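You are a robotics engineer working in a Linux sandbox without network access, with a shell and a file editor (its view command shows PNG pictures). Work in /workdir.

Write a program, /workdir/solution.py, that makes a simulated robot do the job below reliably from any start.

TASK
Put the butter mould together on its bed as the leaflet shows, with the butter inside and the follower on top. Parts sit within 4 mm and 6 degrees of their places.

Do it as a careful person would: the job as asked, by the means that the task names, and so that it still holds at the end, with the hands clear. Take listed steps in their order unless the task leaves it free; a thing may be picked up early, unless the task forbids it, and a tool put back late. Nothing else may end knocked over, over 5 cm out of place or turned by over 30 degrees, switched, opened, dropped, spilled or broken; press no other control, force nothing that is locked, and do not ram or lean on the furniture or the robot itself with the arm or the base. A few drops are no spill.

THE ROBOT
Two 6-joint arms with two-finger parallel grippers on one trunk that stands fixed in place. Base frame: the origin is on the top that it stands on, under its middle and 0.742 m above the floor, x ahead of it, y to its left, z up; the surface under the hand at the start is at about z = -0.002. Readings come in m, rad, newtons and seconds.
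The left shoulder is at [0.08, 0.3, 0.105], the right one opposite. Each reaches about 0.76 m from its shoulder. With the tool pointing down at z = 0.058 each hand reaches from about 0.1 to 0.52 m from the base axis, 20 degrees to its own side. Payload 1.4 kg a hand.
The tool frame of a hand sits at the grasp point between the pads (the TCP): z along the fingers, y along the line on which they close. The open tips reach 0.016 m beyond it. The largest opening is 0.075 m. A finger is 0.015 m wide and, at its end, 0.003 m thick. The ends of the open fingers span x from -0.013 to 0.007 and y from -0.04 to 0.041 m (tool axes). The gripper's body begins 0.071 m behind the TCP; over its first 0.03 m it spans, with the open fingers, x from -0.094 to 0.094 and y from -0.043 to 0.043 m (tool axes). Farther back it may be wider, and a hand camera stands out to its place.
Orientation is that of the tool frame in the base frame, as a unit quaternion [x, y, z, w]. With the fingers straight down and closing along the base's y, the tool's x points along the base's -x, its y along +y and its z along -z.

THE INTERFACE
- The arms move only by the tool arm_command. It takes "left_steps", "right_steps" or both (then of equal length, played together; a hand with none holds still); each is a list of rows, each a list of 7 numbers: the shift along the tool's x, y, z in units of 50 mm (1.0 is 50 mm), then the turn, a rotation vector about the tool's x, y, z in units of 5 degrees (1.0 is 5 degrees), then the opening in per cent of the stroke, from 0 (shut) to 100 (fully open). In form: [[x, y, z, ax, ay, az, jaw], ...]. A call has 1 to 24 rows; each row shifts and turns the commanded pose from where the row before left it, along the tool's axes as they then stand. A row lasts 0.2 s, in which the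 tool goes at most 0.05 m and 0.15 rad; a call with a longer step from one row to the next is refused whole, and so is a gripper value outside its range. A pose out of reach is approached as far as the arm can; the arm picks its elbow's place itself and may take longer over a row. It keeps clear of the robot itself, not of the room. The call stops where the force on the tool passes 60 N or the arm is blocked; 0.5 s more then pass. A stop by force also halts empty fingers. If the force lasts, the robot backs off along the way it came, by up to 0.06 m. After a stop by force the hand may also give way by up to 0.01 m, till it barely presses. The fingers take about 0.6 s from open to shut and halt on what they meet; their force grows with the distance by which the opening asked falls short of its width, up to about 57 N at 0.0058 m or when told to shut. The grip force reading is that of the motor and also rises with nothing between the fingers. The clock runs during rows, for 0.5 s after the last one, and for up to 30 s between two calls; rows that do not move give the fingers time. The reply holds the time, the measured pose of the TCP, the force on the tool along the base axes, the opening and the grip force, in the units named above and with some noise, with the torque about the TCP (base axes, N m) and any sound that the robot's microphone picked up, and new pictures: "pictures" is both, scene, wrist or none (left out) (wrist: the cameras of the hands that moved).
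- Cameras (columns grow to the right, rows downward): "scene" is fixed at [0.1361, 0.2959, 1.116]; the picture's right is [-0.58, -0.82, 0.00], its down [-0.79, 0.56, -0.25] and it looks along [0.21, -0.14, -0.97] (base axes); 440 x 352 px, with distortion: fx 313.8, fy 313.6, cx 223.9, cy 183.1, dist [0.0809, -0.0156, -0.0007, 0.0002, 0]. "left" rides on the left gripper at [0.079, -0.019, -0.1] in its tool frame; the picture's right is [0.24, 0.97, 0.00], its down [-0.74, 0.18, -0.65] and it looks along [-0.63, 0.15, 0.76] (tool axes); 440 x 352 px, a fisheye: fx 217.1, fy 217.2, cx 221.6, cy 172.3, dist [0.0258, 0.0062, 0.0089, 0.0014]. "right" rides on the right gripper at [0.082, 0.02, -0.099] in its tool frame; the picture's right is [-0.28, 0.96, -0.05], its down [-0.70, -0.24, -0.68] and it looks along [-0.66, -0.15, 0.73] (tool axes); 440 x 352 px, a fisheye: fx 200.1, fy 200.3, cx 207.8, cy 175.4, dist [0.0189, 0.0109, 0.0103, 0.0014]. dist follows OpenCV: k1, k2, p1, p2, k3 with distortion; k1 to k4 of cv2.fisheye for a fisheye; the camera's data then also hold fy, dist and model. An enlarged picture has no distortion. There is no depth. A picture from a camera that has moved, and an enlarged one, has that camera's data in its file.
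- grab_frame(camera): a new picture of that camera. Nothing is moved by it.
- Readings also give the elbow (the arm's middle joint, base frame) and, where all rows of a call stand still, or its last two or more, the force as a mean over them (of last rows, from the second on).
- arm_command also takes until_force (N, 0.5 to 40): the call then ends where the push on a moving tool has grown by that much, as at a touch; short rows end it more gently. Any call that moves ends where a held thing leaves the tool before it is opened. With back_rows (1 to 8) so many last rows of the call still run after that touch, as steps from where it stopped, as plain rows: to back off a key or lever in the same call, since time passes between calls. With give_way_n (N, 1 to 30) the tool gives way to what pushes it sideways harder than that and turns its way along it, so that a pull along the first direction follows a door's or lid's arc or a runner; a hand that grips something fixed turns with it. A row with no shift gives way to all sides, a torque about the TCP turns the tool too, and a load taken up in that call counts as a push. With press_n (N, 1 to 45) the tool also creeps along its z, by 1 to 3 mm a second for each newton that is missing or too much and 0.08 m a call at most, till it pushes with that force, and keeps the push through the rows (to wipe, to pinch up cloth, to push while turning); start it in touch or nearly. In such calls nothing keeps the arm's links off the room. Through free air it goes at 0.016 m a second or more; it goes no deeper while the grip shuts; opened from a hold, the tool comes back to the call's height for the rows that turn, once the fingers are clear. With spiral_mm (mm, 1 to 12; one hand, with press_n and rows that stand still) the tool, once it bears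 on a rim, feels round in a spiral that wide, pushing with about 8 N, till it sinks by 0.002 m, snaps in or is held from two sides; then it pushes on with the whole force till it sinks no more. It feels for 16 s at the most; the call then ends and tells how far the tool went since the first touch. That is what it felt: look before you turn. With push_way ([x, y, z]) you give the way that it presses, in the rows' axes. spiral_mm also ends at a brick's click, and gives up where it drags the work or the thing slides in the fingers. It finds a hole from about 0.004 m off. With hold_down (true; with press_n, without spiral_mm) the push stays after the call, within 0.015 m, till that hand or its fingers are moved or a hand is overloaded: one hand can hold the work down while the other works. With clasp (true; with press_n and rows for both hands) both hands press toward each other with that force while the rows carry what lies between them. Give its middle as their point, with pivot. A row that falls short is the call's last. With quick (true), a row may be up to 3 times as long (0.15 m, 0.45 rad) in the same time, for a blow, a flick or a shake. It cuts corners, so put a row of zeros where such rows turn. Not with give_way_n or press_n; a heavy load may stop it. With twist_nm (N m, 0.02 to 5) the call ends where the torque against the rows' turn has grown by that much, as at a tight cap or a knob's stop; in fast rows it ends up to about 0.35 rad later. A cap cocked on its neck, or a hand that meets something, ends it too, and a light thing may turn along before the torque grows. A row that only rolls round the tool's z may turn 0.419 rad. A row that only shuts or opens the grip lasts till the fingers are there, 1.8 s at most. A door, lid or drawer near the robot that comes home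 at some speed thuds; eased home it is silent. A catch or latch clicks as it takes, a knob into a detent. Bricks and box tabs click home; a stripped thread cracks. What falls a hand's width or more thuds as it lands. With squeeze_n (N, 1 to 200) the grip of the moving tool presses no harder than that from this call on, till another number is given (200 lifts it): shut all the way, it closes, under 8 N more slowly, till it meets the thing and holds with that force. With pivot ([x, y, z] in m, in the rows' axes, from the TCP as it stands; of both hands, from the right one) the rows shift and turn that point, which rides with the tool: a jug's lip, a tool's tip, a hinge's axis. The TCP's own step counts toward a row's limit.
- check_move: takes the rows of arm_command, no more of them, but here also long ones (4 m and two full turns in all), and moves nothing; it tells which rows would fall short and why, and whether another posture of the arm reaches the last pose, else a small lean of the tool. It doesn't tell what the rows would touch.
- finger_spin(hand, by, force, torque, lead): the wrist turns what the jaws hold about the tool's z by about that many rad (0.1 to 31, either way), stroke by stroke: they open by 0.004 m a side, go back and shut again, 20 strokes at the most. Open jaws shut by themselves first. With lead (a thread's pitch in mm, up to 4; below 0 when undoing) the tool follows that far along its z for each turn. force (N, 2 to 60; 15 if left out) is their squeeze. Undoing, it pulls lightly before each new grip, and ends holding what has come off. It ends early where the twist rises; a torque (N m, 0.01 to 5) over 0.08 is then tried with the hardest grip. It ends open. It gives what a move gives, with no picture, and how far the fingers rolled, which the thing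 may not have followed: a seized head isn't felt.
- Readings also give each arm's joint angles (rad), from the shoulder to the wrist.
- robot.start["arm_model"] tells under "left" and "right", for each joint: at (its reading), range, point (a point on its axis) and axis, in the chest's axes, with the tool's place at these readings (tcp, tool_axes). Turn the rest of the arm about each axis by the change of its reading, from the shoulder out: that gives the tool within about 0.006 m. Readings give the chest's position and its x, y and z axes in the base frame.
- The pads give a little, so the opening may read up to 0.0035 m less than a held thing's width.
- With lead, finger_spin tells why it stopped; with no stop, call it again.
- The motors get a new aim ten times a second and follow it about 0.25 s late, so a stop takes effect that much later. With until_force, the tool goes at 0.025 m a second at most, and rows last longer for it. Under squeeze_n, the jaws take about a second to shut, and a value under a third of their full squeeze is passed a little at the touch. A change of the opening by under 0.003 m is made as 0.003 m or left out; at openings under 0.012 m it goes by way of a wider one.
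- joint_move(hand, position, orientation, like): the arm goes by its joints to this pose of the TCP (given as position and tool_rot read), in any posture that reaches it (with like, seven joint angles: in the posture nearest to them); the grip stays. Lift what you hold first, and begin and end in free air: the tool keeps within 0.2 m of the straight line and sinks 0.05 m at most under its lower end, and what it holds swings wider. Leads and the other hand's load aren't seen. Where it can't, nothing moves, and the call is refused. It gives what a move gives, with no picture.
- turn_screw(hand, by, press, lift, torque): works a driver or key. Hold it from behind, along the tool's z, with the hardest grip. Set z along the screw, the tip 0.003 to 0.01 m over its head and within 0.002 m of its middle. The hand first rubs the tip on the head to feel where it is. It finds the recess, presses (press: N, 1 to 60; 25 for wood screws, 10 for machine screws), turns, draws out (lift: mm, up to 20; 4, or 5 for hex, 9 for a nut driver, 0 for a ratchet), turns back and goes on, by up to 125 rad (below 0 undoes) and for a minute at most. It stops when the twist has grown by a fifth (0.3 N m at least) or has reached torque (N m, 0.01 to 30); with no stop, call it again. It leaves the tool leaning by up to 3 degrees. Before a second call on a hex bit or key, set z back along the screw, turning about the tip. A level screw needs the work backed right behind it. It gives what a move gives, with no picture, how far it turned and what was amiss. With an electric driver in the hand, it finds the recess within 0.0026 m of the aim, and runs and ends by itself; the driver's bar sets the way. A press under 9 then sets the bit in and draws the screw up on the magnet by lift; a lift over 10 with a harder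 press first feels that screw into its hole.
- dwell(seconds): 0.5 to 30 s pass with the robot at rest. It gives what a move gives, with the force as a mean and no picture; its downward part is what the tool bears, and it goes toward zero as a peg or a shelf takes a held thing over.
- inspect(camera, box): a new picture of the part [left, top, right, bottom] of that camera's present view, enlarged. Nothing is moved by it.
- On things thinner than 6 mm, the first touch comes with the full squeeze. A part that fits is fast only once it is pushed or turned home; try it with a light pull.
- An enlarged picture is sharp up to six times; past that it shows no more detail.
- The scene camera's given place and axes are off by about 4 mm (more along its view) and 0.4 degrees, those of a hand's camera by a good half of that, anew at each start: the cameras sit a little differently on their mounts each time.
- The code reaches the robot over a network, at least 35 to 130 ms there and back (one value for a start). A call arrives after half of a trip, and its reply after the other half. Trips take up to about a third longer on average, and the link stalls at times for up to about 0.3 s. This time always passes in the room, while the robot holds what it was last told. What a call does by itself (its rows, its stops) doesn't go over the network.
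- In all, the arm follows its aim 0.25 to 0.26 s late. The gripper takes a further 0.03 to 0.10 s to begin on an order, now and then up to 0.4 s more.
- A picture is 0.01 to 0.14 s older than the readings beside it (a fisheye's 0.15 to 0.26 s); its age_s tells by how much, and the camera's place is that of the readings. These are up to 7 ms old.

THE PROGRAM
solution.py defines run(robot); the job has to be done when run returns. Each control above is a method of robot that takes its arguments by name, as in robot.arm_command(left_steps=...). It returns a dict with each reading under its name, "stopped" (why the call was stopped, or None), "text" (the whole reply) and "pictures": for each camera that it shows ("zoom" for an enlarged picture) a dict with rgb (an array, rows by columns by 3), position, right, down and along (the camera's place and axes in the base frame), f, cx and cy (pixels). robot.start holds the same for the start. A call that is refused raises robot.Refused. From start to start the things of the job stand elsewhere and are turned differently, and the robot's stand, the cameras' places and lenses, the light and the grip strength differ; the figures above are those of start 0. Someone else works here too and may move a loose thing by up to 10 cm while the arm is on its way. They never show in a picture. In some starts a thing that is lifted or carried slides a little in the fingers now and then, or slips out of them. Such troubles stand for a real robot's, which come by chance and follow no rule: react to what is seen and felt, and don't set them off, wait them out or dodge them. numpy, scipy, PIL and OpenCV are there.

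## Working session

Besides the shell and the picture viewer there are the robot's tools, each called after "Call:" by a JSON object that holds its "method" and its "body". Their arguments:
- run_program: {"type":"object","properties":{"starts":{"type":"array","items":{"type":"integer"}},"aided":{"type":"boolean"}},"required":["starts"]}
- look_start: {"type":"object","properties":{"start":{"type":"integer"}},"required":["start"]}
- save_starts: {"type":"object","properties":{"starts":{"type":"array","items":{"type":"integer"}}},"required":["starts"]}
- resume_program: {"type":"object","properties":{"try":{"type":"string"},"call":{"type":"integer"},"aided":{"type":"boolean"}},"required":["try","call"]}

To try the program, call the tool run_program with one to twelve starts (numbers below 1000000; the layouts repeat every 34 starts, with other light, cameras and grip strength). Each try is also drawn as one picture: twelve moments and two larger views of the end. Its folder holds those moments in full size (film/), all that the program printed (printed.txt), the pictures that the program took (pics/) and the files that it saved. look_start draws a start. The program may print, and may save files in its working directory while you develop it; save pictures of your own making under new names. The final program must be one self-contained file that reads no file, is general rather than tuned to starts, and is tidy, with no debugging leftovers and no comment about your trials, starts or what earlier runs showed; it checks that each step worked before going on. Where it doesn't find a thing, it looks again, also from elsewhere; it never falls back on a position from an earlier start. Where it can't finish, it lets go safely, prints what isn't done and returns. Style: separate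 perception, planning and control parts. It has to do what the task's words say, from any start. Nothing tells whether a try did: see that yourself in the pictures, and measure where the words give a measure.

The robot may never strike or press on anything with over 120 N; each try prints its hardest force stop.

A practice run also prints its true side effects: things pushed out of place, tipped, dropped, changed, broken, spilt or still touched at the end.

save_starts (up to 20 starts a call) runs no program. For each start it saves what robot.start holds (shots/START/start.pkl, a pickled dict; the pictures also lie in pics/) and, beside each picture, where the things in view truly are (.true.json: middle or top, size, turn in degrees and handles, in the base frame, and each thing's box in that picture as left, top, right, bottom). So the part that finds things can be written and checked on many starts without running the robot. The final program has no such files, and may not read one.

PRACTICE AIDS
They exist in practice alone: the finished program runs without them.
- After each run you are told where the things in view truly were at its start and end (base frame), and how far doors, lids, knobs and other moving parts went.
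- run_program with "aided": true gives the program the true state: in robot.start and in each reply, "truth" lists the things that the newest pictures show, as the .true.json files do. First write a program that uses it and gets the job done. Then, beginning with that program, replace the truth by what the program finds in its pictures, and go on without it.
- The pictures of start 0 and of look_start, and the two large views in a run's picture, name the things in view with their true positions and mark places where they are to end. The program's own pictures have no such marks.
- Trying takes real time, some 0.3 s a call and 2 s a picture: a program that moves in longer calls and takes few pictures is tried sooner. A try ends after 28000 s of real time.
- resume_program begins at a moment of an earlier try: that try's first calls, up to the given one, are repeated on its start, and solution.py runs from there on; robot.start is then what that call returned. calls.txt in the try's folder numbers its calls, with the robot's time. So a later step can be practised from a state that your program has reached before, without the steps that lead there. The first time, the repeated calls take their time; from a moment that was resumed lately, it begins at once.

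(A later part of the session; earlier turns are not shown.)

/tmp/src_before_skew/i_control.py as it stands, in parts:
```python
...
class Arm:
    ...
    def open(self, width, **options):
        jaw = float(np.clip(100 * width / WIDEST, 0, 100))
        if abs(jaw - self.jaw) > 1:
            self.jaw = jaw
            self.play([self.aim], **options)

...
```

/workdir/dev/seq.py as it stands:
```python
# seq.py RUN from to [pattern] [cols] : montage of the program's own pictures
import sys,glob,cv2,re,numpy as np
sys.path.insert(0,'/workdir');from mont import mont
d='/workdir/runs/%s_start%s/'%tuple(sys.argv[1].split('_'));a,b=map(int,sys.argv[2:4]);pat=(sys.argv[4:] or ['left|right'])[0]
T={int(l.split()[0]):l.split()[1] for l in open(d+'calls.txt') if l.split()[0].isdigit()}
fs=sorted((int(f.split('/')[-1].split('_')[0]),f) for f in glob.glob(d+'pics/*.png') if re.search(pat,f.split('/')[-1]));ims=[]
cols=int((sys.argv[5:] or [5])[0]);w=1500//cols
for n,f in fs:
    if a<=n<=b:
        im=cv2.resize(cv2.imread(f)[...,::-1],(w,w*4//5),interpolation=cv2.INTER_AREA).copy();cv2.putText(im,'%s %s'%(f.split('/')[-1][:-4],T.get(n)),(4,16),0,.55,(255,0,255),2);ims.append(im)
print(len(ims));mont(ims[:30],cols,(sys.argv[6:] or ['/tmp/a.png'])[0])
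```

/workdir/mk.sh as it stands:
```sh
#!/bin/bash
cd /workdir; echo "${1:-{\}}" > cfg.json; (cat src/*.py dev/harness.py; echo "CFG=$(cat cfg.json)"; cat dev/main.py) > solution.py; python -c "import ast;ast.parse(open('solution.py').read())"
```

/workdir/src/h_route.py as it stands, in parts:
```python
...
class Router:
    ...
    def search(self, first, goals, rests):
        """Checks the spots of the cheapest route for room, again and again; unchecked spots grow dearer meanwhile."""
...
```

View /tmp/a.png

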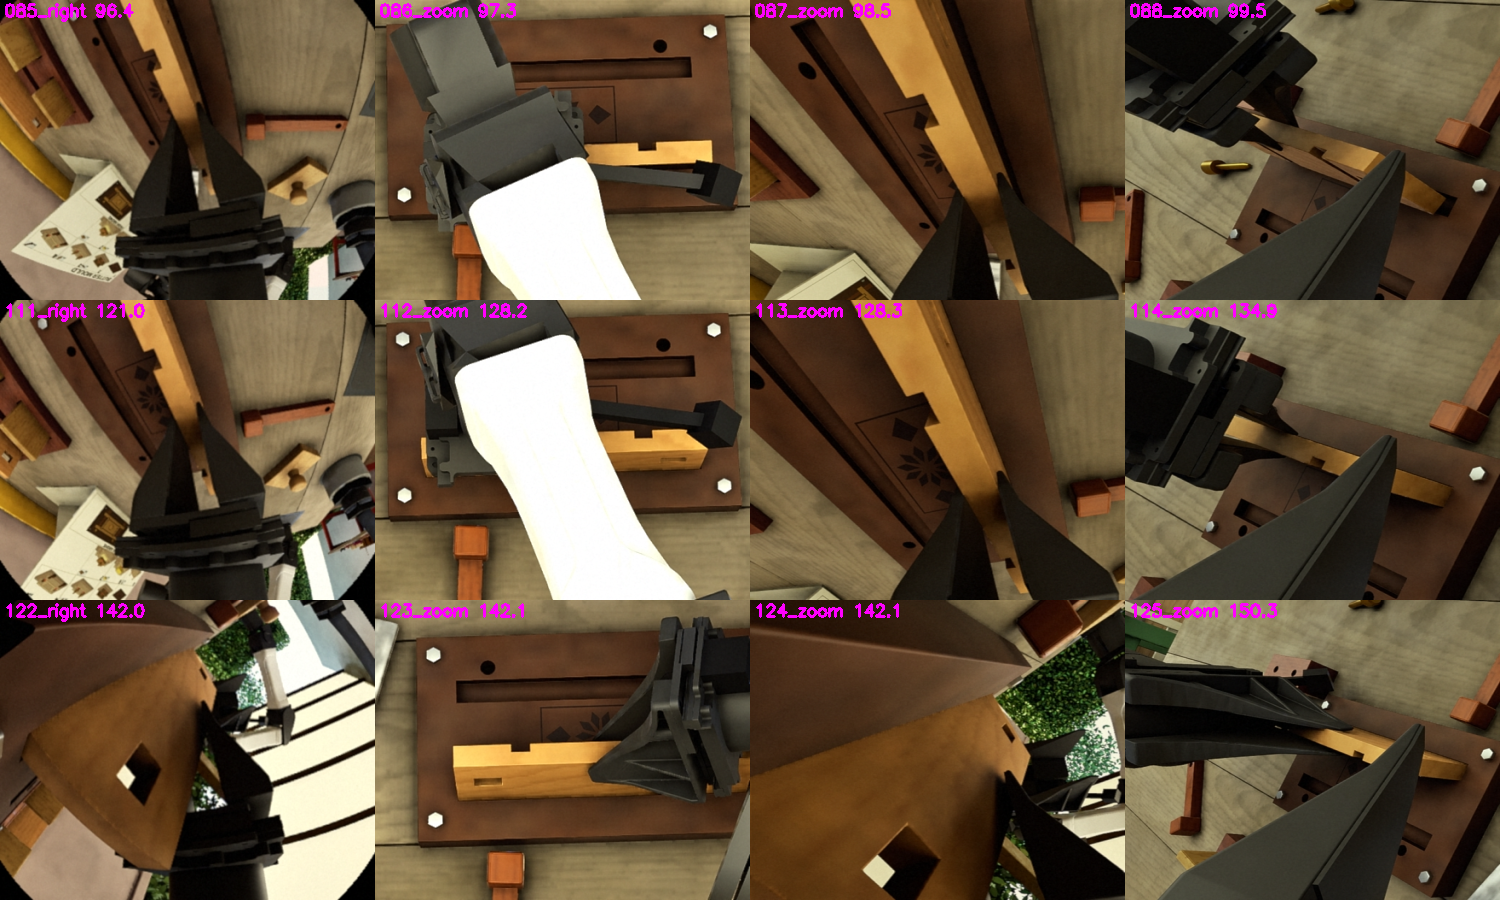

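View /tmp/b.png

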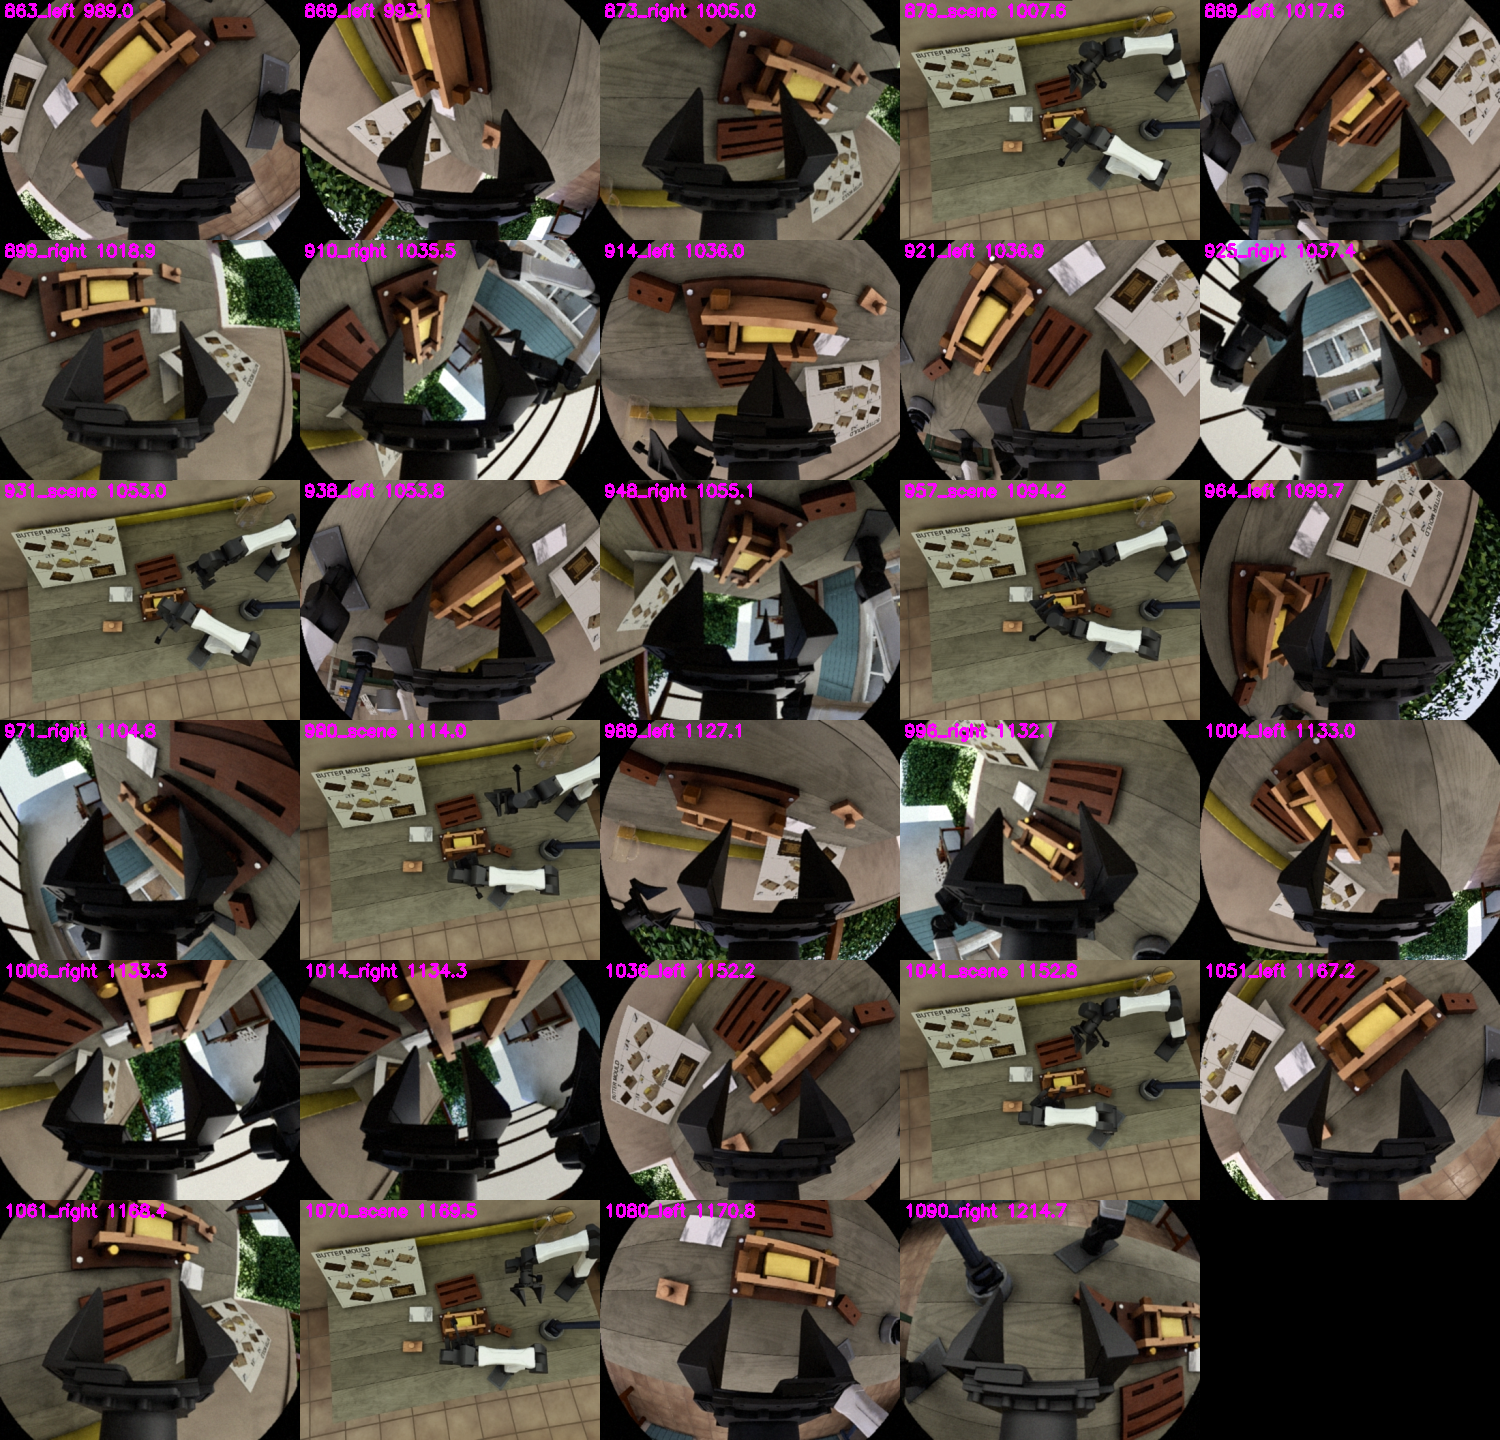

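```bash
cd /workdir && grep -vE " steer | marks| aim " runs/084_start670/log.txt | cut -c1-200 | tail -75
```

```text
55 108 look side  3 0.62 679 0.87 0.79 all 0.62 body [0.07 0.11 0.00 0.05 0.00 0.02] hand [0.38 -0.69 0.46 -0.03 0.18 0.05]
55 109 face [470.24 321.98 437.43 288.91]
58 112 glide [0.18 -0.12 -0.95 0.09 -0.06 -0.08] [1.84 -0.13 1.46 0.11 -0.29 -0.02] [-0.80 -0.30 -0.40]
60 115 glide [-0.93 -0.78 0.62 -0.07 -0.03 -0.10] [1.48 -0.43 1.70 0.09 -0.30 -0.05] [1.40 0.20 0.50]
62 119 shut 14.20 52.20
63 121 glide [-1.92 0.74 -2.92 -0.06 0.35 0.08] [-0.44 0.31 -1.22 0.02 0.05 0.03] [-2.20 -0.50 -1.40]
66 124 look side held 3 0.63 576 0.74 0.68 all 0.62 body [-0.95 -1.15 1.48 -0.93 0.07 0.30] hand [0.04 -0.14 0.21 0.29 0.02 0.04]
66 124 face [529.73 343.66 508.78 319.13]
66 124 route side 0.00 8 1 [[1 46 0]]
66 124 BRING False 0.00 <1.4 -1.8 60.5 -179.4 0.5 0.0> <295.6 -222.7 8.4 0.0 0.0 -79.6>
66 125 lookout left 502 0.50 [-0.45 0.34 1.78 1.29 1.04 -0.43]
66 125 travel left [-0.45 0.34 1.78 1.29 1.04 -0.43]
67 130 swept left 6 [0.13 0.11 0.30 -0.04 0.19 0.22]
68 133 travel right [0.58 -0.31 2.23 1.00 0.13 -1.18]
69 139 swept right 13 [-0.58 3.35 1.25 -1.28 -0.34 0.06]
73 143 look side held 4 0.66 732 0.78 0.67 all 0.62 body [-0.24 0.11 -0.20 -0.02 0.14 -0.05] hand [1.57 0.39 5.03 -0.41 0.13 0.07]
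74 147 glide [-0.16 -0.25 -0.83 0.14 0.29 -0.20] [-0.06 -0.09 -0.29 0.05 0.10 -0.07] [-0.20 -0.50 -1.50]
76 150 glide [-0.41 -0.12 -0.07 0.01 -0.03 -0.24] [0.10 0.21 0.18 0.10 0.00 -0.07] [-0.30 0.00 -0.80]
80 154 look side held 4 0.68 739 0.78 0.69 all 0.63 body [-0.05 0.05 -0.00 0.05 0.04 0.00] hand [-1.07 0.66 0.53 -0.10 -0.05 -0.08]
81 157 glide [-0.18 -0.61 -0.35 -0.07 -0.09 -0.04] [0.04 -0.00 0.06 0.08 -0.03 -0.09] [-0.40 0.00 -1.10]
82 159 ease 1 1 [-0.49 0.15 -0.67 -0.03 0.18 0.04] [-0.13 0.05 -0.18 0.07 0.03 -0.07] [-0.60 0.80 0.80]
85 164 ease 1 1 [-0.58 0.15 -0.94 0.04 0.29 0.04] [-0.80 0.31 -1.23 0.14 0.38 -0.02] [0.00 -1.10 0.60]
88 169 ease 1 1 [0.05 0.68 0.29 0.12 -0.05 0.14] [-0.89 1.26 -0.79 0.32 0.25 0.08] [0.50 -0.50 -0.20]
91 174 ease 1 1 [-1.56 -1.69 -0.98 -0.03 0.29 -0.12] [-4.30 -1.51 -3.14 -0.24 1.22 -0.04] [0.30 0.70 -0.30]
94 180 ease 1 1 [-1.93 -0.70 -0.72 -0.28 0.47 0.08] [-6.00 -3.46 -3.68 -0.76 1.50 -0.10] [1.40 0.70 -0.60]
95 182 ease 1 2 [-1.63 0.63 0.74 -0.07 0.23 0.08] [-6.00 -3.12 -3.28 -0.80 1.50 -0.06] [0.40 0.40 -0.50]
96 184 ease 2 2 [0.17 0.57 0.50 0.11 0.02 0.11] [-5.94 -2.92 -3.10 -0.76 1.50 -0.02] [0.20 -0.50 0.30]
97 186 ease 1 1 [0.44 0.33 -0.44 0.28 -0.13 0.11] [-5.79 -2.80 -3.26 -0.66 1.45 0.02] [0.80 0.20 -0.70]
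102 191 look side held 4 0.60 486 0.75 0.69 all 0.63 body [-0.24 0.36 -0.14 0.37 0.14 0.00] hand [-0.57 0.17 -0.24 0.03 0.06 -0.15]
102 191 face [561.09 360.58 588.53 338.54]
102 191 placed side True [-0.54 0.24 0.51] 180.00
103 200 TEXT right hand out of reach, approached as far as the arm can: row 18 (row 18: joint 6 at its end (1 is at the shoulder); short by 0.004 m and 0.122 rad)
103 200 TROUBLE a pose was out of reach
105 203 shut 75.00 0.10
107 205 shut 21.50 51.60
108 207 glide [-2.22 0.35 29.16 0.55 0.33 -0.14] [-2.22 0.31 8.00 0.55 0.20 -0.06] [-7.40 2.30 29.00]
112 211 look side held 4 0.11 698 0.35 0.47 all 0.36 body [0.46 0.15 9.20 2.41 13.73 -4.91] hand [-6.77 0.61 -1.62 -0.23 0.05 -0.65]
112 214 BRING True 12.00 <-1.7 -2.1 2.0 0.6 0.2 -179.8> <255.4 -68.3 175.4 -72.4 -95.9 -44.6>
112 214 lookout left 2900 0.95 [-0.51 -0.31 1.85 0.50 0.93 -1.13]
112 215 travel left [-0.51 -0.31 1.85 0.50 0.93 -1.13]
113 224 swept left 9 [-0.85 0.57 -0.45 -0.24 0.22 -0.39]
114 228 TROUBLE no free way for the right arm
116 234 shut 75.00 0.10
118 237 shut 21.60 52.10
119 239 glide [-1.32 -0.55 29.65 0.39 0.03 -0.13] [-0.22 -0.45 8.00 0.42 -1.25 -0.03] [-10.40 2.10 28.30]
123 243 look side held 4 0.07 1011 0.31 0.47 all 0.35 body [-10.68 -0.30 20.12 -0.87 4.97 -0.27] hand [-7.41 1.46 2.01 -0.19 0.13 -0.61]
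123 246 BRING True 13.81 <-1.7 -2.1 2.0 0.6 0.2 -179.8> <392.6 -93.9 198.8 -83.0 102.9 59.5>
123 246 lookout left 2928 0.95 [-0.28 0.29 1.25 1.16 0.86 -1.75]
123 246 travel left [-0.28 0.29 1.25 1.16 0.86 -1.75]
124 255 swept left 12 [3.07 0.63 0.25 -0.12 0.20 0.85]
125 259 MAKEWAY right
125 259 lookout left 0 1.15 [-0.28 0.30 1.23 1.17 0.86 -1.74]
125 261 TROUBLE no free way for the right arm
127 268 shut 75.00 0.20
129 272 shut 21.70 52.20
130 274 glide [-2.22 0.05 29.65 0.46 0.35 -0.02] [-0.12 0.25 8.00 0.36 -0.96 -0.02] [-13.30 2.60 29.00]
134 278 look side held 4 0.11 867 0.23 0.51 all 0.33 body [5.96 1.60 9.35 0.49 4.81 -2.33] hand [-7.11 1.42 0.52 -0.23 0.16 -0.54]
134 278 FAIL cap
136 282 shut 75.00 0.10
136 285 route side 1.06 576 1 [[1 46 569]]
136 285 lookout left 2380 0.82 [0.12 -0.25 1.75 1.40 0.94 -0.45]
136 285 travel left [0.12 -0.25 1.75 1.40 0.94 -0.45]
137 292 swept left 9 [-2.32 -0.59 0.66 -0.02 -0.29 -0.17]
138 296 travel right [0.88 -0.04 2.27 -0.26 -0.55 0.22]
139 307 STOPPED stopped in row 24 (right hand): the held thing left the tool; the commanded pose is now the measured one
141 308 shut 0.00 40.30
141 308 LOST side <319.8 5.9 119.5 -122.0 -47.6 -26.9>
141 309 travel left [0.50 -0.10 1.33 1.42 0.00 0.00]
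142 311 swept left 11 [0.51 -2.31 0.74 0.10 0.21 -0.07]
142 311 travel right [0.20 -0.10 1.33 1.42 0.00 0.00]
143 313 swept right 10 [1.06 1.82 2.25 -0.14 0.42 -0.03]
144 315 travel left [0.50 -0.10 1.33 1.42 0.00 0.00]
145 316 swept left 3 [0.51 -2.31 0.74 0.10 0.21 -0.07]
145 316 END <330.7 -216.2 16.1 0.0 0.0 -79.6> 0.96
145 316 TIME real 316 wait 240 sim 187
```

```bash
cd /workdir && cat > dev/votes.py <<'EOF'
import glob,re,numpy as np
inc=[];n=0
for f in sorted(glob.glob('/workdir/runs/0[3-9]*/log.txt')):
    L=open(f).read().split('\n');s=[]
    for i,l in enumerate(L):
        if ' face [' in l:
            v=np.array(re.search(r'\[(.*)\]',l).group(1).split(),float)
            if len(v)!=4: continue
            n+=1;d=v[1:]-v[0];inc.append(d)
            if d.max()>-3: s.append('%s%s:%d,%d,%d/%d'%(l.split()[0],'h'*('held' in L[i-1]),*d,v[0]))
    if s: print(f.split('/')[-2].replace('start',''),'DROP'*any('DROP side' in l or 'LOST side' in l for l in L),*s[:7])
inc=np.array(inc);print(n,np.percentile(inc,[10,50,90,97,99],axis=0).round())
EOF
python dev/votes.py | cut -c1-170; python dev/seq.py 083_668 740 862 'left|right|scene' 5 /tmp/b.png; python - <<'EOF'
L=[l.split() for l in open('/workdir/runs/083_start668/calls.txt')]
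L=[l for l in L if l[0].isdigit()]
out='';t0=0
for l in L[590:1130]:
    t=float(l[1])
    if t-t0>8: out+='\n%s %s (+%.0f) '%(l[0],l[1],t-t0)
    out+=l[3][0];t0=t
print(out)
EOF
```

```text
052_379 DROP 119:-60,14,-186/676 178h:-38,-1,-127/549 184:-82,-1,-148/727 193:-252,17,-136/888 998:-154,3,-213/883 1040:-212,3,-164/912 1046:-169,10,-231/1012
067_538  182:-159,0,-184/561
084_670 DROP 102h:-200,27,-222/561
874 [[-327. -110. -413.]
 [-215.  -67. -279.]
 [ -93.  -30. -126.]
 [ -63.  -16.  -84.]
 [ -44.    0.  -59.]]
11

591 632.6 (+633) giiiaagiii
601 650.1 (+12) aaagiiiaaaaaaaaaaaaaaaaaagiii
630 691.0 (+12) aaagiiiaaaaaaaaaaaaaaaaagiii
658 743.6 (+27) aagiiiagiiiaaaaddadadadadaddddaaddadadadadaddddaaddadadadadaddddaaaagiii
730 820.9 (+8) agiiiaagiiiaaaaaaaaagiiiaagiii
760 855.2 (+13) agiii
765 865.0 (+9) aagiii
771 875.8 (+9) aaaaaaaaaaaaaaaaaaaaaaagiii
798 918.0 (+12) aagiii
804 929.4 (+8) aagiiigiiiagiii
819 950.4 (+8) aagiiigiii
829 966.9 (+10) aagiiiiiiiiigiiiiiiiiigiiiiiiiii
861 986.6 (+13) agaaagiiiaaagiiigiiiaagiiiiiigiiiiiiiiigiiiiii
907 1031.8 (+12) aagiiiiiigiiiiiigiiiiii
930 1050.5 (+13) aagiiiiiiiigiiiiiigiiiiii
955 1088.5 (+33) agagiiiaaaagiiiaaaaaaaaaaaaaaaaagiiiagiiiiiiiiigiiiiiiiiigiiiiii
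1019 1147.0 (+12) aagiiiiiiiiigiiiiiiiiigiiiiiiii
1050 1164.4 (+11) aagiiiiiiiiigiiiiiiiiigiiiiiiii
1081 1206.2 (+35) aagiiaagiiaaaaaaaaaaaaagiii
1108 1245.4 (+14) agiii
1113 1254.6 (+9) aaaaaaaaaaagiii
1128 1275.2 (+9) aaa
```

View /tmp/b.png

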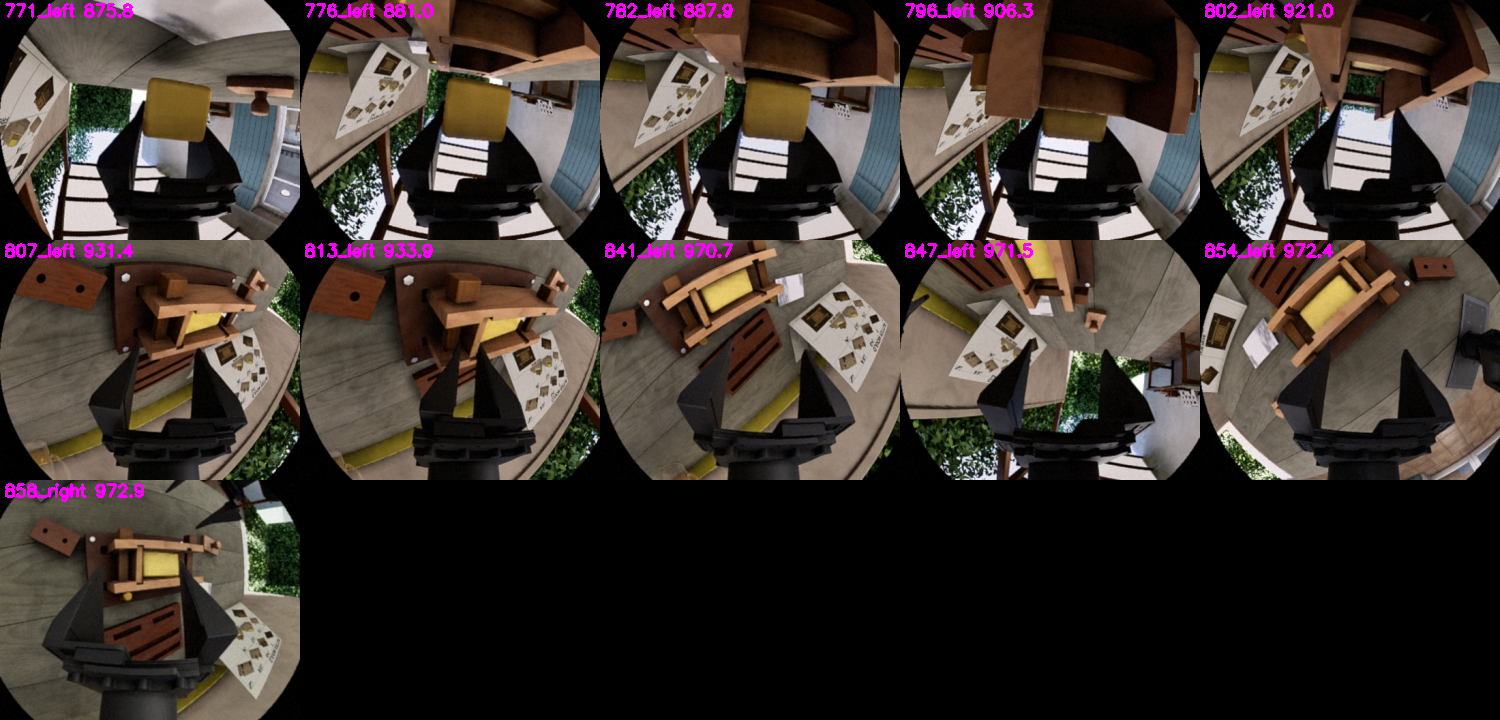

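```bash
cd /workdir && ./mk.sh '{"cap":1250}'
```

```text
(no output)
```

Call:
{"method": "run_program", "body": {"starts": [668,676]}}

```text
start 668: the program ran to its end; ended at 1239 s after 1108 calls; force stops 0; side effects: none; picture: runs/085_start668/film.png
truly, at the start (base frame, m): long mould side middle [0.512, 0.133, 0.032], turned -124.0 degrees; short mould end middle [0.492, 0.21, 0.028], turned 59.0 degrees; tie bar middle [0.178, 0.351, 0.007], turned 146.0 degrees; brass pin middle [0.256, -0.032, 0.002], turned 163.0 degrees; long mould side middle [0.552, 0.107, 0.032], turned -124.0 degrees; short mould end middle [0.433, 0.123, 0.028], turned 56.0 degrees; tie bar middle [0.135, -0.017, 0.007], turned 121.0 degrees; brass pin middle [0.394, 0.009, 0.002], turned -103.0 degrees; butter pat middle [0.596, 0.427, 0.026], turned 90.0 degrees; knobbed follower middle [0.494, 0.523, 0.021], turned -141.0 degrees; buttermilk jug middle [0.337, -0.412, 0.101], turned 29.0 degrees
truly, at the end (base frame, m): long mould side middle [0.333, 0.283, 0.041], turned -130.0 degrees; short mould end middle [0.396, 0.302, 0.045], turned -40.0 degrees; tie bar middle [0.309, 0.2, 0.049], turned -131.0 degrees; brass pin middle [0.452, 0.285, 0.036], turned -78.0 degrees; long mould side middle [0.387, 0.237, 0.041], turned 50.0 degrees; short mould end middle [0.324, 0.217, 0.045], turned -40.0 degrees; tie bar middle [0.412, 0.32, 0.049], turned -130.0 degrees; brass pin middle [0.35, 0.165, 0.036], turned 16.0 degrees; knobbed follower middle [0.361, 0.261, 0.086], turned -130.0 degrees; buttermilk jug middle [0.337, -0.412, 0.101], turned 29.0 degrees; pin holder middle [0.187, 0.161, 0.011], turned -162.0 degrees; marble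 slab middle [0.578, 0.364, 0.0], turned -140.0 degrees
The mould is put together.

start 676: the program ran to its end; ended at 1729 s after 1457 calls; force stops 0; side effects: none; picture: runs/085_start676/film.png
truly, at the start (base frame, m): long mould side middle [0.292, -0.208, 0.038], turned 171.0 degrees; short mould end middle [0.36, -0.152, 0.033], turned -9.0 degrees; tie bar middle [0.223, 0.159, 0.01], turned -51.0 degrees; brass pin middle [0.429, 0.146, 0.005], turned -87.0 degrees; long mould side middle [0.284, -0.26, 0.038], turned 171.0 degrees; short mould end middle [0.245, -0.134, 0.033], turned -9.0 degrees; tie bar middle [0.064, -0.107, 0.01], turned 178.0 degrees; brass pin middle [0.384, 0.115, 0.029], turned 133.0 degrees; butter pat middle [0.629, -0.17, 0.028], turned 78.0 degrees; knobbed follower middle [0.504, 0.053, 0.026], turned 90.0 degrees; board holder middle [0.293, -0.202, 0.007], turned 171.0 degrees; marble slab middle [0.557, -0.116, 0.002], turned 126.0 degrees; butter mould leaflet middle [0.644, -0.364, 0.133], turned 161.0 degrees; pin holder middle [0.118, 0.025, 0.045], turned -39.0 degrees
truly, at the end (base frame, m): long mould side middle [0.325, 0.02, 0.047], turned 172.0 degrees; short mould end middle [0.38, -0.027, 0.051], turned 82.0 degrees; tie bar middle [0.234, -0.005, 0.057], turned 172.0 degrees; brass pin middle [0.395, -0.088, 0.042], turned -177.0 degrees; long mould side middle [0.313, -0.057, 0.047], turned -8.0 degrees; short mould end middle [0.258, -0.009, 0.051], turned 82.0 degrees; tie bar middle [0.404, -0.029, 0.057], turned 172.0 degrees; brass pin middle [0.226, -0.063, 0.042], turned 16.0 degrees; butter pat middle [0.317, -0.017, 0.045], turned -10.0 degrees; knobbed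 follower middle [0.504, 0.053, 0.026], turned 90.0 degrees; board holder middle [0.294, -0.202, 0.007], turned 171.0 degrees; marble slab middle [0.559, -0.106, 0.002], turned 133.0 degrees; butter mould leaflet middle [0.644, -0.364, 0.133], turned 161.0 degrees; pin holder middle [0.118, 0.025, 0.045], turned -39.0 degrees
Not in place: follower.
```

```bash
cd /workdir; for s in 668 676; do echo == $s; grep -E "LEG|SHOVE|CLEAR|PUSH|TROUBLE|LOST|FAIL|END|WEED|follow |explored|released butter" runs/085_start$s/log.txt | cut -c1-130 | tail -32; done
```

```text
== 668
43 76 LEG side right 1.77 <30.7 0.0 46.5 163.1 0.0 -76.1> <518.5 133.7 3.8 0.3 -0.3 -124.1> <340.2 284.1 12.3 -0.0 -0.0 -130.6>
50 109 WEED 0 1 46.85
111 199 LEG side right 4.25 <6.8 0.0 46.5 163.1 0.0 -76.1> <558.1 106.6 3.9 0.1 -0.3 -124.2> <290.0 -100.0 -1.1 -0.0 -0.0 -120.0>
170 292 LEG side left 0.39 <-4.9 0.0 48.6 0.0 150.0 0.0> <290.9 -99.2 0.1 0.3 -0.6 -120.1> <394.0 237.9 12.3 0.0 0.0 49.4>
237 411 LEG end left 0.41 <3.7 -0.0 46.5 -177.3 0.0 31.3> <498.8 209.4 3.8 0.6 -0.9 -121.8> <402.8 303.1 20.9 0.0 0.0 139.4>
309 530 LEG end left 0.56 <3.7 -0.0 46.5 -177.3 0.0 31.3> <438.7 122.3 3.6 0.4 -0.7 -124.6> <330.4 218.8 20.9 0.0 0.0 139.4>
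371 642 LEG bar left 0.86 <-7.9 0.0 20.8 173.9 0.0 46.6> <187.8 13.7 -1.9 0.7 -2.2 -148.9> <376.2 356.7 41.8 0.0 0.0 -40.6>
435 741 LEG bar left 2.06 <0.0 -1.0 30.0 127.3 -127.3 0.0> <216.2 397.2 -2.0 0.0 -1.5 -124.0> <252.0 256.2 41.8 0.0 0.0 -40.6>
497 841 PUSH bar 30.91 left 0.55
524 885 LEG pin left 2.03 <8.3 -0.0 5.7 -163.1 0.0 76.1> <281.1 -16.9 8.4 -86.2 -47.1 -96.9> <459.0 285.6 86.7 1.8 -0.7 139.3>
546 926 TROUBLE stopped in row 11 (left hand): the held thing left the tool; the commanded pose is now the measured one
548 927 LOST pin <369.3 97.3 80.8 63.7 56.7 154.3>
580 963 follow pin 0.45 297 [-4.32 -16.06 -3.18 15.09 -4.17 2.04]
580 963 explored []
580 977 LEG pin left 5.74 <8.8 -2.4 4.1 -148.4 19.5 85.7> <372.9 23.1 9.0 -102.5 -26.5 -117.6> <459.0 285.6 86.7 1.8 -1.3 169.3>
638 1081 LEG pin left 2.29 <6.1 -1.6 7.8 -17.6 -134.1 -7.3> <379.3 -4.8 9.1 -8.6 -81.9 14.8> <356.7 166.4 86.7 -0.8 1.7 -130.6>
689 1179 SHOVE butter 14.65 2.47 left <603.9 426.7 7.6 2.0 -2.0 -89.9> <605.3 443.0 7.6 1.8 -2.2 -99.9>
719 1240 SHOVE butter 16.25 3.16 left <610.0 437.2 6.5 -9.4 0.4 -94.7> <619.6 474.0 6.5 -9.7 2.3 -117.3>
747 1298 SHOVE butter 15.89 3.53 left <619.5 450.0 5.0 -7.3 0.3 -96.3> <630.3 486.3 5.0 -7.6 1.8 -118.9>
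773 1341 LEG butter left 7.58 <16.4 0.0 31.2 163.1 0.0 -76.1> <633.3 488.8 -1.1 0.3 -0.6 -113.1> <170.0 -40.0 -1.1 0.0 0.0 45.0>
912 1507 released butter []
912 1507 LEG butter left 1.36 <3.7 -0.0 45.5 -177.3 0.0 31.3> <139.7 -70.9 -0.9 0.0 -0.3 29.6> <366.8 261.2 54.5 -0.0 -0.0 -130.6>
1005 1645 released butter [[[0.54 0.24 0.17] 1.53]]
1005 1645 LEG follower left 0.38 <4.2 -2.4 49.5 -161.1 43.2 43.2> <501.6 522.7 -0.8 -0.1 0.3 -141.3> <367.1 261.0 66.0 -0.0 -0.0 -
1108 1817 END <366.8 261.2 20.0 -0.0 -0.0 -130.6> 0.96 sid 0.2/0.1 sid 0.7/0.5 end 0.6/0.0 end 0.0/0.0 but 0.6/1.5 bar 0.7/0.3 bar
== 676
173 312 follow end 0.52 75 [0.92 -8.45 -1.30 3.42 0.37 5.61]
221 399 LEG end right 0.04 <2.4 -0.0 50.9 -179.3 0.0 15.7> <356.9 -155.1 1.9 0.3 0.7 171.1> <256.8 -11.8 21.2 -0.0 -0.0 -98.5>
245 437 TROUBLE stopped in row 6 (right hand): the held thing left the tool; the commanded pose is now the measured one
249 440 LOST end <346.4 -124.3 84.3 10.1 -3.4 -165.4>
271 467 explored []
271 470 LEG end right 0.40 <3.7 0.0 50.4 177.3 0.0 -31.3> <242.8 -137.0 2.2 0.3 0.9 170.9> <257.6 -12.0 21.2 -0.0 -0.0 -98.5>
339 592 LEG end left 13.14 <29.9 10.0 30.6 -29.6 -110.4 110.4> <350.5 -223.4 23.1 3.6 -127.1 -126.9> <305.3 142.8 81.9 21.2 -9.8 6
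433 760 LEG end left 0.30 <-3.7 0.0 50.4 0.0 160.0 0.0> <319.9 141.4 -2.5 -0.6 -0.0 30.7> <377.7 -29.8 21.2 -0.0 -0.0 -98.5>
507 877 LEG bar left 2.34 <-4.9 0.0 22.8 -0.0 -170.0 -0.0> <173.9 120.1 -3.4 -0.2 -0.2 38.9> <245.7 83.0 44.1 -0.0 -0.0 -98.5>
567 992 PUSH bar 31.55 left 0.55
590 1072 SHOVE bar 12.28 4.30 left <62.5 -48.2 -4.2 -0.6 -0.7 -90.9> <85.2 -45.1 -4.2 -0.5 -0.7 -73.7>
618 1138 LEG bar right 5.77 <90.6 0.0 18.5 180.0 0.0 0.0> <75.5 -45.4 -3.8 -0.6 -0.2 -67.8> <182.9 182.9 -3.1 -0.0 -0.0 -135.0>
667 1225 LEG bar left 0.54 <-7.1 0.0 22.6 177.3 0.0 31.3> <192.3 171.1 -3.1 -0.0 -0.4 -150.0> <412.1 26.4 44.1 -0.0 -0.0 -98.5>
732 1377 LEG pin left 4.37 <9.9 0.0 1.9 -0.0 -95.0 -0.0> <404.7 143.1 7.1 0.0 -81.5 0.0> <267.0 140.0 7.4 0.0 -82.5 0.0>
785 1545 LEG pin right 1.36 <8.3 -0.0 5.7 -163.1 0.0 76.1> <266.7 139.3 7.9 -0.1 -82.2 -0.1> <394.5 -91.9 74.5 1.3 1.1 -98.4>
842 1877 LEG pin left 8.03 <1.6 0.4 -50.0 21.6 2.8 -163.7> <382.4 112.8 5.8 -70.5 165.5 -0.0> <299.5 -136.8 126.4 115.8 25.3 71.9>
902 2038 WEED 56 57 156.71
929 2081 LEG pin right 2.34 <9.2 -0.0 4.1 -155.9 0.0 90.0> <235.2 104.2 6.3 -4.7 -81.3 -5.5> <223.4 -67.0 93.4 1.4 0.9 -83.4>
935 2094 follow bar 0.33 352 [-2.42 -1.43 -1.03 0.07 -0.32 0.26]
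943 2107 follow bar 0.33 355 [-2.44 -1.40 -0.99 0.01 -0.35 0.46]
956 2125 follow bar 0.34 392 [-2.41 -1.52 -0.97 -0.16 0.08 0.02]
987 2192 SHOVE butter 27.98 18.92 right <626.0 -170.0 3.4 8.2 -0.4 79.6> <640.4 -134.9 3.4 7.7 -1.9 58.8>
1024 2247 SHOVE butter inf 11.94 right <641.0 -157.2 3.0 12.8 7.7 61.7> <665.4 -126.3 3.0 13.6 5.1 41.1>
1054 2289 SHOVE butter 9.99 3.26 right <672.3 -140.9 -2.0 2.9 1.3 39.5> <686.0 -131.3 -2.0 3.0 1.1 30.3>
1084 2327 LEG butter right 6.53 <-6.8 0.0 33.9 0.0 130.0 0.0> <687.9 -133.5 -2.9 -3.6 -1.1 33.0> <290.0 140.0 -3.1 0.0 0.0 0.0>
1195 2473 TROUBLE stopped in row 12 (right hand): the held thing left the tool; the commanded pose is now the measured one
1199 2476 LOST butter <302.6 149.9 58.1 3.3 -3.3 -0.7>
1224 2504 explored []
1224 2505 LEG butter left 1.83 <3.7 0.0 49.3 177.3 0.0 -31.3> <289.4 133.9 -2.7 0.2 0.8 178.6> <317.7 -20.9 58.0 0.0 0.0 171.5>
1449 2784 released butter [[[2.52 -1.71 0.07] 1.74]]
1449 2784 FAIL cap
1457 2798 END <317.7 -20.9 20.1 0.0 0.0 171.5> 1.05 sid 0.8/0.4 sid 0.3/0.3 end 1.4/1.1 bar 1.8/0.4 bar 1.9/0.4 end 0.2/0.3 pin 0.
```

```bash
cd /workdir; rm -rf runs/085*/pics runs/084*/pics; sed -n 3,46p src/f_scene.py; sed -n 88,127p src/f_scene.py; sed -n 251,280p src/f_scene.py; sed -n 380,401p src/f_scene.py; sed -n 427,474p src/f_scene.py; ls runs/083_start668/pics | grep -E '^(7[6-9]|8[0-2])[0-9]_.*png' | tr '\n' ' ' | sed 's/.png//g'
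```

```text
class Stance(Frame):
    """The true tool pose of an arm at one reading, with the camera and the solids that ride on it."""

    def __init__(self, limb, read, opening):
        super().__init__()
        self.limb, self.read, self.opening, self.load = limb, read, opening, limb.load
        self.expect()
        figure = limb.figure
        self.camera = Frame(figure.mount, self)
        links = inverse(self.local) @ figure.link_poses(figure.kin.solve(self.local))
        self.solids = [Body("robot", shape, shift(y=sign * opening / 2), self) for sign, shape in figure.gloves.items()]
        self.solids += [Body("robot", shape, where, self)
                        for shape, where in zip([figure.PALM, *figure.LINKS], [None, *links])]
        self.bracket = [Body("robot", figure.CAMERA, None, self.camera), Body("robot", figure.stalk, None, self)]

    def expect(self):
        """Goes back to the pose that is to be expected from what the other stances have shown."""
        self.limb.calibration.forget(self)
        error, self.doubt = self.limb.calibration.error(self.read, self.load)
        self.local = nudged(self.read, error)


class Limb:
    """What is known of one arm."""

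    def __init__(self, hand, start):
        self.hand, self.held, self.load, self.width, self.stance = hand, None, 0.0, 0.0, None
        self.figure = Figure(hand, inverse(self.reading(start)) @ Picture.placed(start["pictures"][hand]))
        self.kin, self.calibration = self.figure.kin, Calibration(self.figure.kin)
        self.setbacks = []      # the postures in which steps have failed
        self.update(start)

    def reading(self, reply):
        return pose(Rotation.from_quat(reply[self.hand + "_tool_rot"]).as_matrix(), reply[self.hand + "_position"])

    def update(self, reply):
        read, opening, old = self.reading(reply), reply[self.hand + "_grip_width"], self.stance
        if (not old or abs(opening - old.opening) > MM
                or norm(twist_between(old.read, read) * (1, 1, 1, 0.07, 0.07, 0.07)) > 0.4 * MM):
            self.stance = Stance(self, read, opening)
        if self.held:
            self.held.parent = self.stance

    @property
    def frame(self, name):
        return self.fixed if name == "scene" else self.limbs[name].stance.camera

    def solids(self, name):
        return self.stand + [solid for limb in self.limbs.values()
                             for solid in limb.stance.solids + limb.stance.bracket * (limb.hand != name)]

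    def lens(self, name):
        """A picture that serves to tell where things would show."""
        self.lenses[name].frame = self.frame(name)
        return self.lenses[name]

    def whole(self, name):
        return Picture(self.robot.grab_frame(camera=name)["pictures"][name], self.frame(name), self.solids(name))

    def part(self, name, low, high):
        size = self.lenses[name].size
        box = [int(v) for v in (*np.clip(low, 0, size - 30), *np.clip(high, 30, size))]
        try:
            return Picture(self.robot.inspect(camera=name, box=box)["pictures"]["zoom"],
                           self.frame(name), self.solids(name))
        except self.robot.Refused:
            debug("REFUSED", name, box)
            return self.whole(name)

    def close_up(self, name, points):
        pixels = self.lens(name).project(points)
        middle, half = (pixels.min(0) + pixels.max(0)) / 2, np.clip(np.ptp(pixels, axis=0) / 2 + 8, 32, 110)
        return self.part(name, middle - half, middle + half)

    def close_ups(self, points):
        """A close-up from each camera that has some of the points in sight."""
        pictures = []
        for name in self.lenses:
            lens = self.lens(name)
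            shown = lens.shows(lens.project(points))
            if (shown & (cast(self.solids(name), lens.eye, points - lens.eye)[0] < 1)).mean() > 0.15:
                pictures.append(self.close_up(name, points[shown]))
        return pictures

    def aim(self, picture, marks, guess=None):
        """A camera's place as known things show it, and the doubt of its expected place: more if that is far off."""
        mover, options = picture.mover, []
        guess = mover.local if guess is None else guess
        if isinstance(mover, Stance):
            mover.expect()
        for doubt in (mover.doubt, 3 * mover.doubt + spread(4, 0.5)) if marks else ():
            fit = Fit([picture], marks, self.bodies, {mover: 2 * doubt})
            mover.local = guess
            support = fit.resume().search(1200).search().refine().support()[0]
            options.append((support if options else max(support + 0.05, 0.33), mover.local, doubt))
            anchored = self.bed in marks and fit.support(self.bed)[1] > 60
            fit.undo()
            if not anchored:
                break
        debug("aim", *[(option[0], md(twist_between(mover.local, option[1]))) for option in options if option[0] >= options[0][0]])
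        return max(options, key=lambda option: option[0], default=(0, mover.local, mover.doubt))[1:]

    def register(self, picture, guess=None):
        """Corrects a camera's place by the things whose places are known."""
        mover, (guess, doubt) = picture.mover, self.aim(picture, self.marks(), guess)
        fit = Fit([picture], self.marks(), self.bodies, {mover: doubt})
        mover.local = guess
        support, count = fit.resume().refine().support()
        if support < 0.25 or count < 60:
            fit.undo()
            return False
        self.trust(fit, mover)
        return True

    def seek(self, kind, clues):
        """Looks all over for one thing, and most of all round the place where one like it was lost."""
        body, random = self.kit.body(kind), self.random
        before = [old for old in self.lost if old.kind == kind]
        cells = random.choice(self.cells.reshape(-1, 2), 100000, p=(self.region / self.region.sum()).ravel())
        places = np.vstack([old.centre[:2] + random.normal(size=(8000, 2)) * 0.055 for old in before[-1:]] + [cells])
        places += random.uniform(-0.005, 0.005, places.shape)
        relief, rests = Relief(self.marks() + self.cameras.stand[:3], self.level), self.kit.rests(kind, bool(before))
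        for clue in clues:
            clue.tune(body.shape, clue.lens.eye[2] - self.level - 0.05)
        found = dragnet(body.shape, rests[:1] * 2 + rests, clues, relief,
                        places[bool(before) | (relief.under(places) < self.level + MM)], random)
        debug("net", kind, *["%.2f" % score + fmt(apply(where, body.shape.centre) / MM) for score, where in found[:4]])
        guesses = [where for score, where in found if score > max(0.5 * found[0][0], 0.25)]
        if before:
            known = [old.local for old in before] + [self.bed.local @ seat for seat in self.kit.seats().get(kind, [])]
            guesses += [where for where in known
                        if all(norm(apply(where, body.shape.centre) - other.centre) > 0.01 for other in self.bodies)]
        pictures = [clue.picture for clue in clues]
        if self.weigh([body], [(guess, pictures) for guess in guesses], pictures) and before:
            self.lost.remove(min(before, key=lambda old: norm(old.centre - body.centre)))

    def missing(self):
        found = [body.kind for body in self.bodies]
        wanted = ("bed", "holder", "leaflet") + ("side", "side", "end", "end") * bool(self.holder) + self.LOOSE
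        return [kind for i, kind in enumerate(wanted) if wanted[:i + 1].count(kind) > found.count(kind)]

    def survey(self, pictures):
        """Looks in the pictures for all that has not been found yet."""
        if not self.bed and not self.find_bed(pictures):
            return
        placed = [picture for picture in pictures if self.register(picture)]
        if not self.holder:
            self.find_holder(placed)
            placed = [picture for picture in pictures if picture in placed or self.register(picture)]
        placed = [picture for picture in pictures if picture in placed or np.trace(picture.mover.doubt) < 1e-3]
        bare = {picture: self.top_view(picture, self.bed.centre, 0.55).bare(self.cells) for picture in placed}
        if "leaflet" in self.missing() and placed:
            self.find_leaflet(placed)
        sought = [kind for kind in self.missing() if kind in Kit.MASSES and placed]
        falls = self.lost[-1:] * bool(placed)
        clues = [Clues(picture, self.bodies) for picture in placed if sought]
        for kind in sought:
            self.seek(kind, clues)
        for fallen in falls:
            self.muster(fallen.centre, placed)
        for picture in placed:
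            self.note(picture, bare[picture])

    def muster(self, place, pictures):
        """Checks on the loose things round a place where something has fallen."""
        for mark in [mark for mark in self.marks()
                     if norm((mark.centre - place)[:2]) < 0.25 < 2 * norm(mark.centre - self.bed.centre)]:
            fit = Fit(pictures, [mark], self.bodies, {mark: level_doubt(mark, 1.5, 1)}).refine()
            support, count = fit.support()
            fit.undo()
            debug("muster", mark.kind, support, count)
            if (support < 0.27 and count > 150 and not self.follow(mark, pictures)
                    and support < 0.14 and mark is not self.holder):
                self.lose(mark)

    def balance(self, picture):
        """Finds the table's tint in a picture."""
        pixels = np.stack(np.meshgrid(*(np.linspace(0, n, 30) for n in picture.size)), -1).reshape(-1, 2)
        pixels = pixels[picture.shows(pixels)]
        near = norm(picture.on_level(pixels, self.level) - self.bed.centre) < 0.55
        pixels = pixels[near & (cast(self.bodies + picture.robot, picture.eye, picture.rays(pixels))[2] < 0)]
        picture.table = TopView.commonest(tint(picture.colours(pixels)))
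        return picture

771_left 772_zoom 773_zoom 774_zoom 776_left 777_zoom 778_zoom 779_zoom 782_left 783_zoom 784_zoom 785_zoom 796_left 797_zoom 798_zoom 799_zoom 802_left 803_zoom 804_zoom 805_zoom 807_left 808_zoom 809_zoom 810_zoom 813_left 814_zoom 815_zoom 816_zoom 
```

Call:
{"method": "save_starts", "body": {"starts": [668]}}

```text
shots/668: start.pkl, pics/000_scene.true.json, pics/000_right.true.json, pics/000_left.true.json
```

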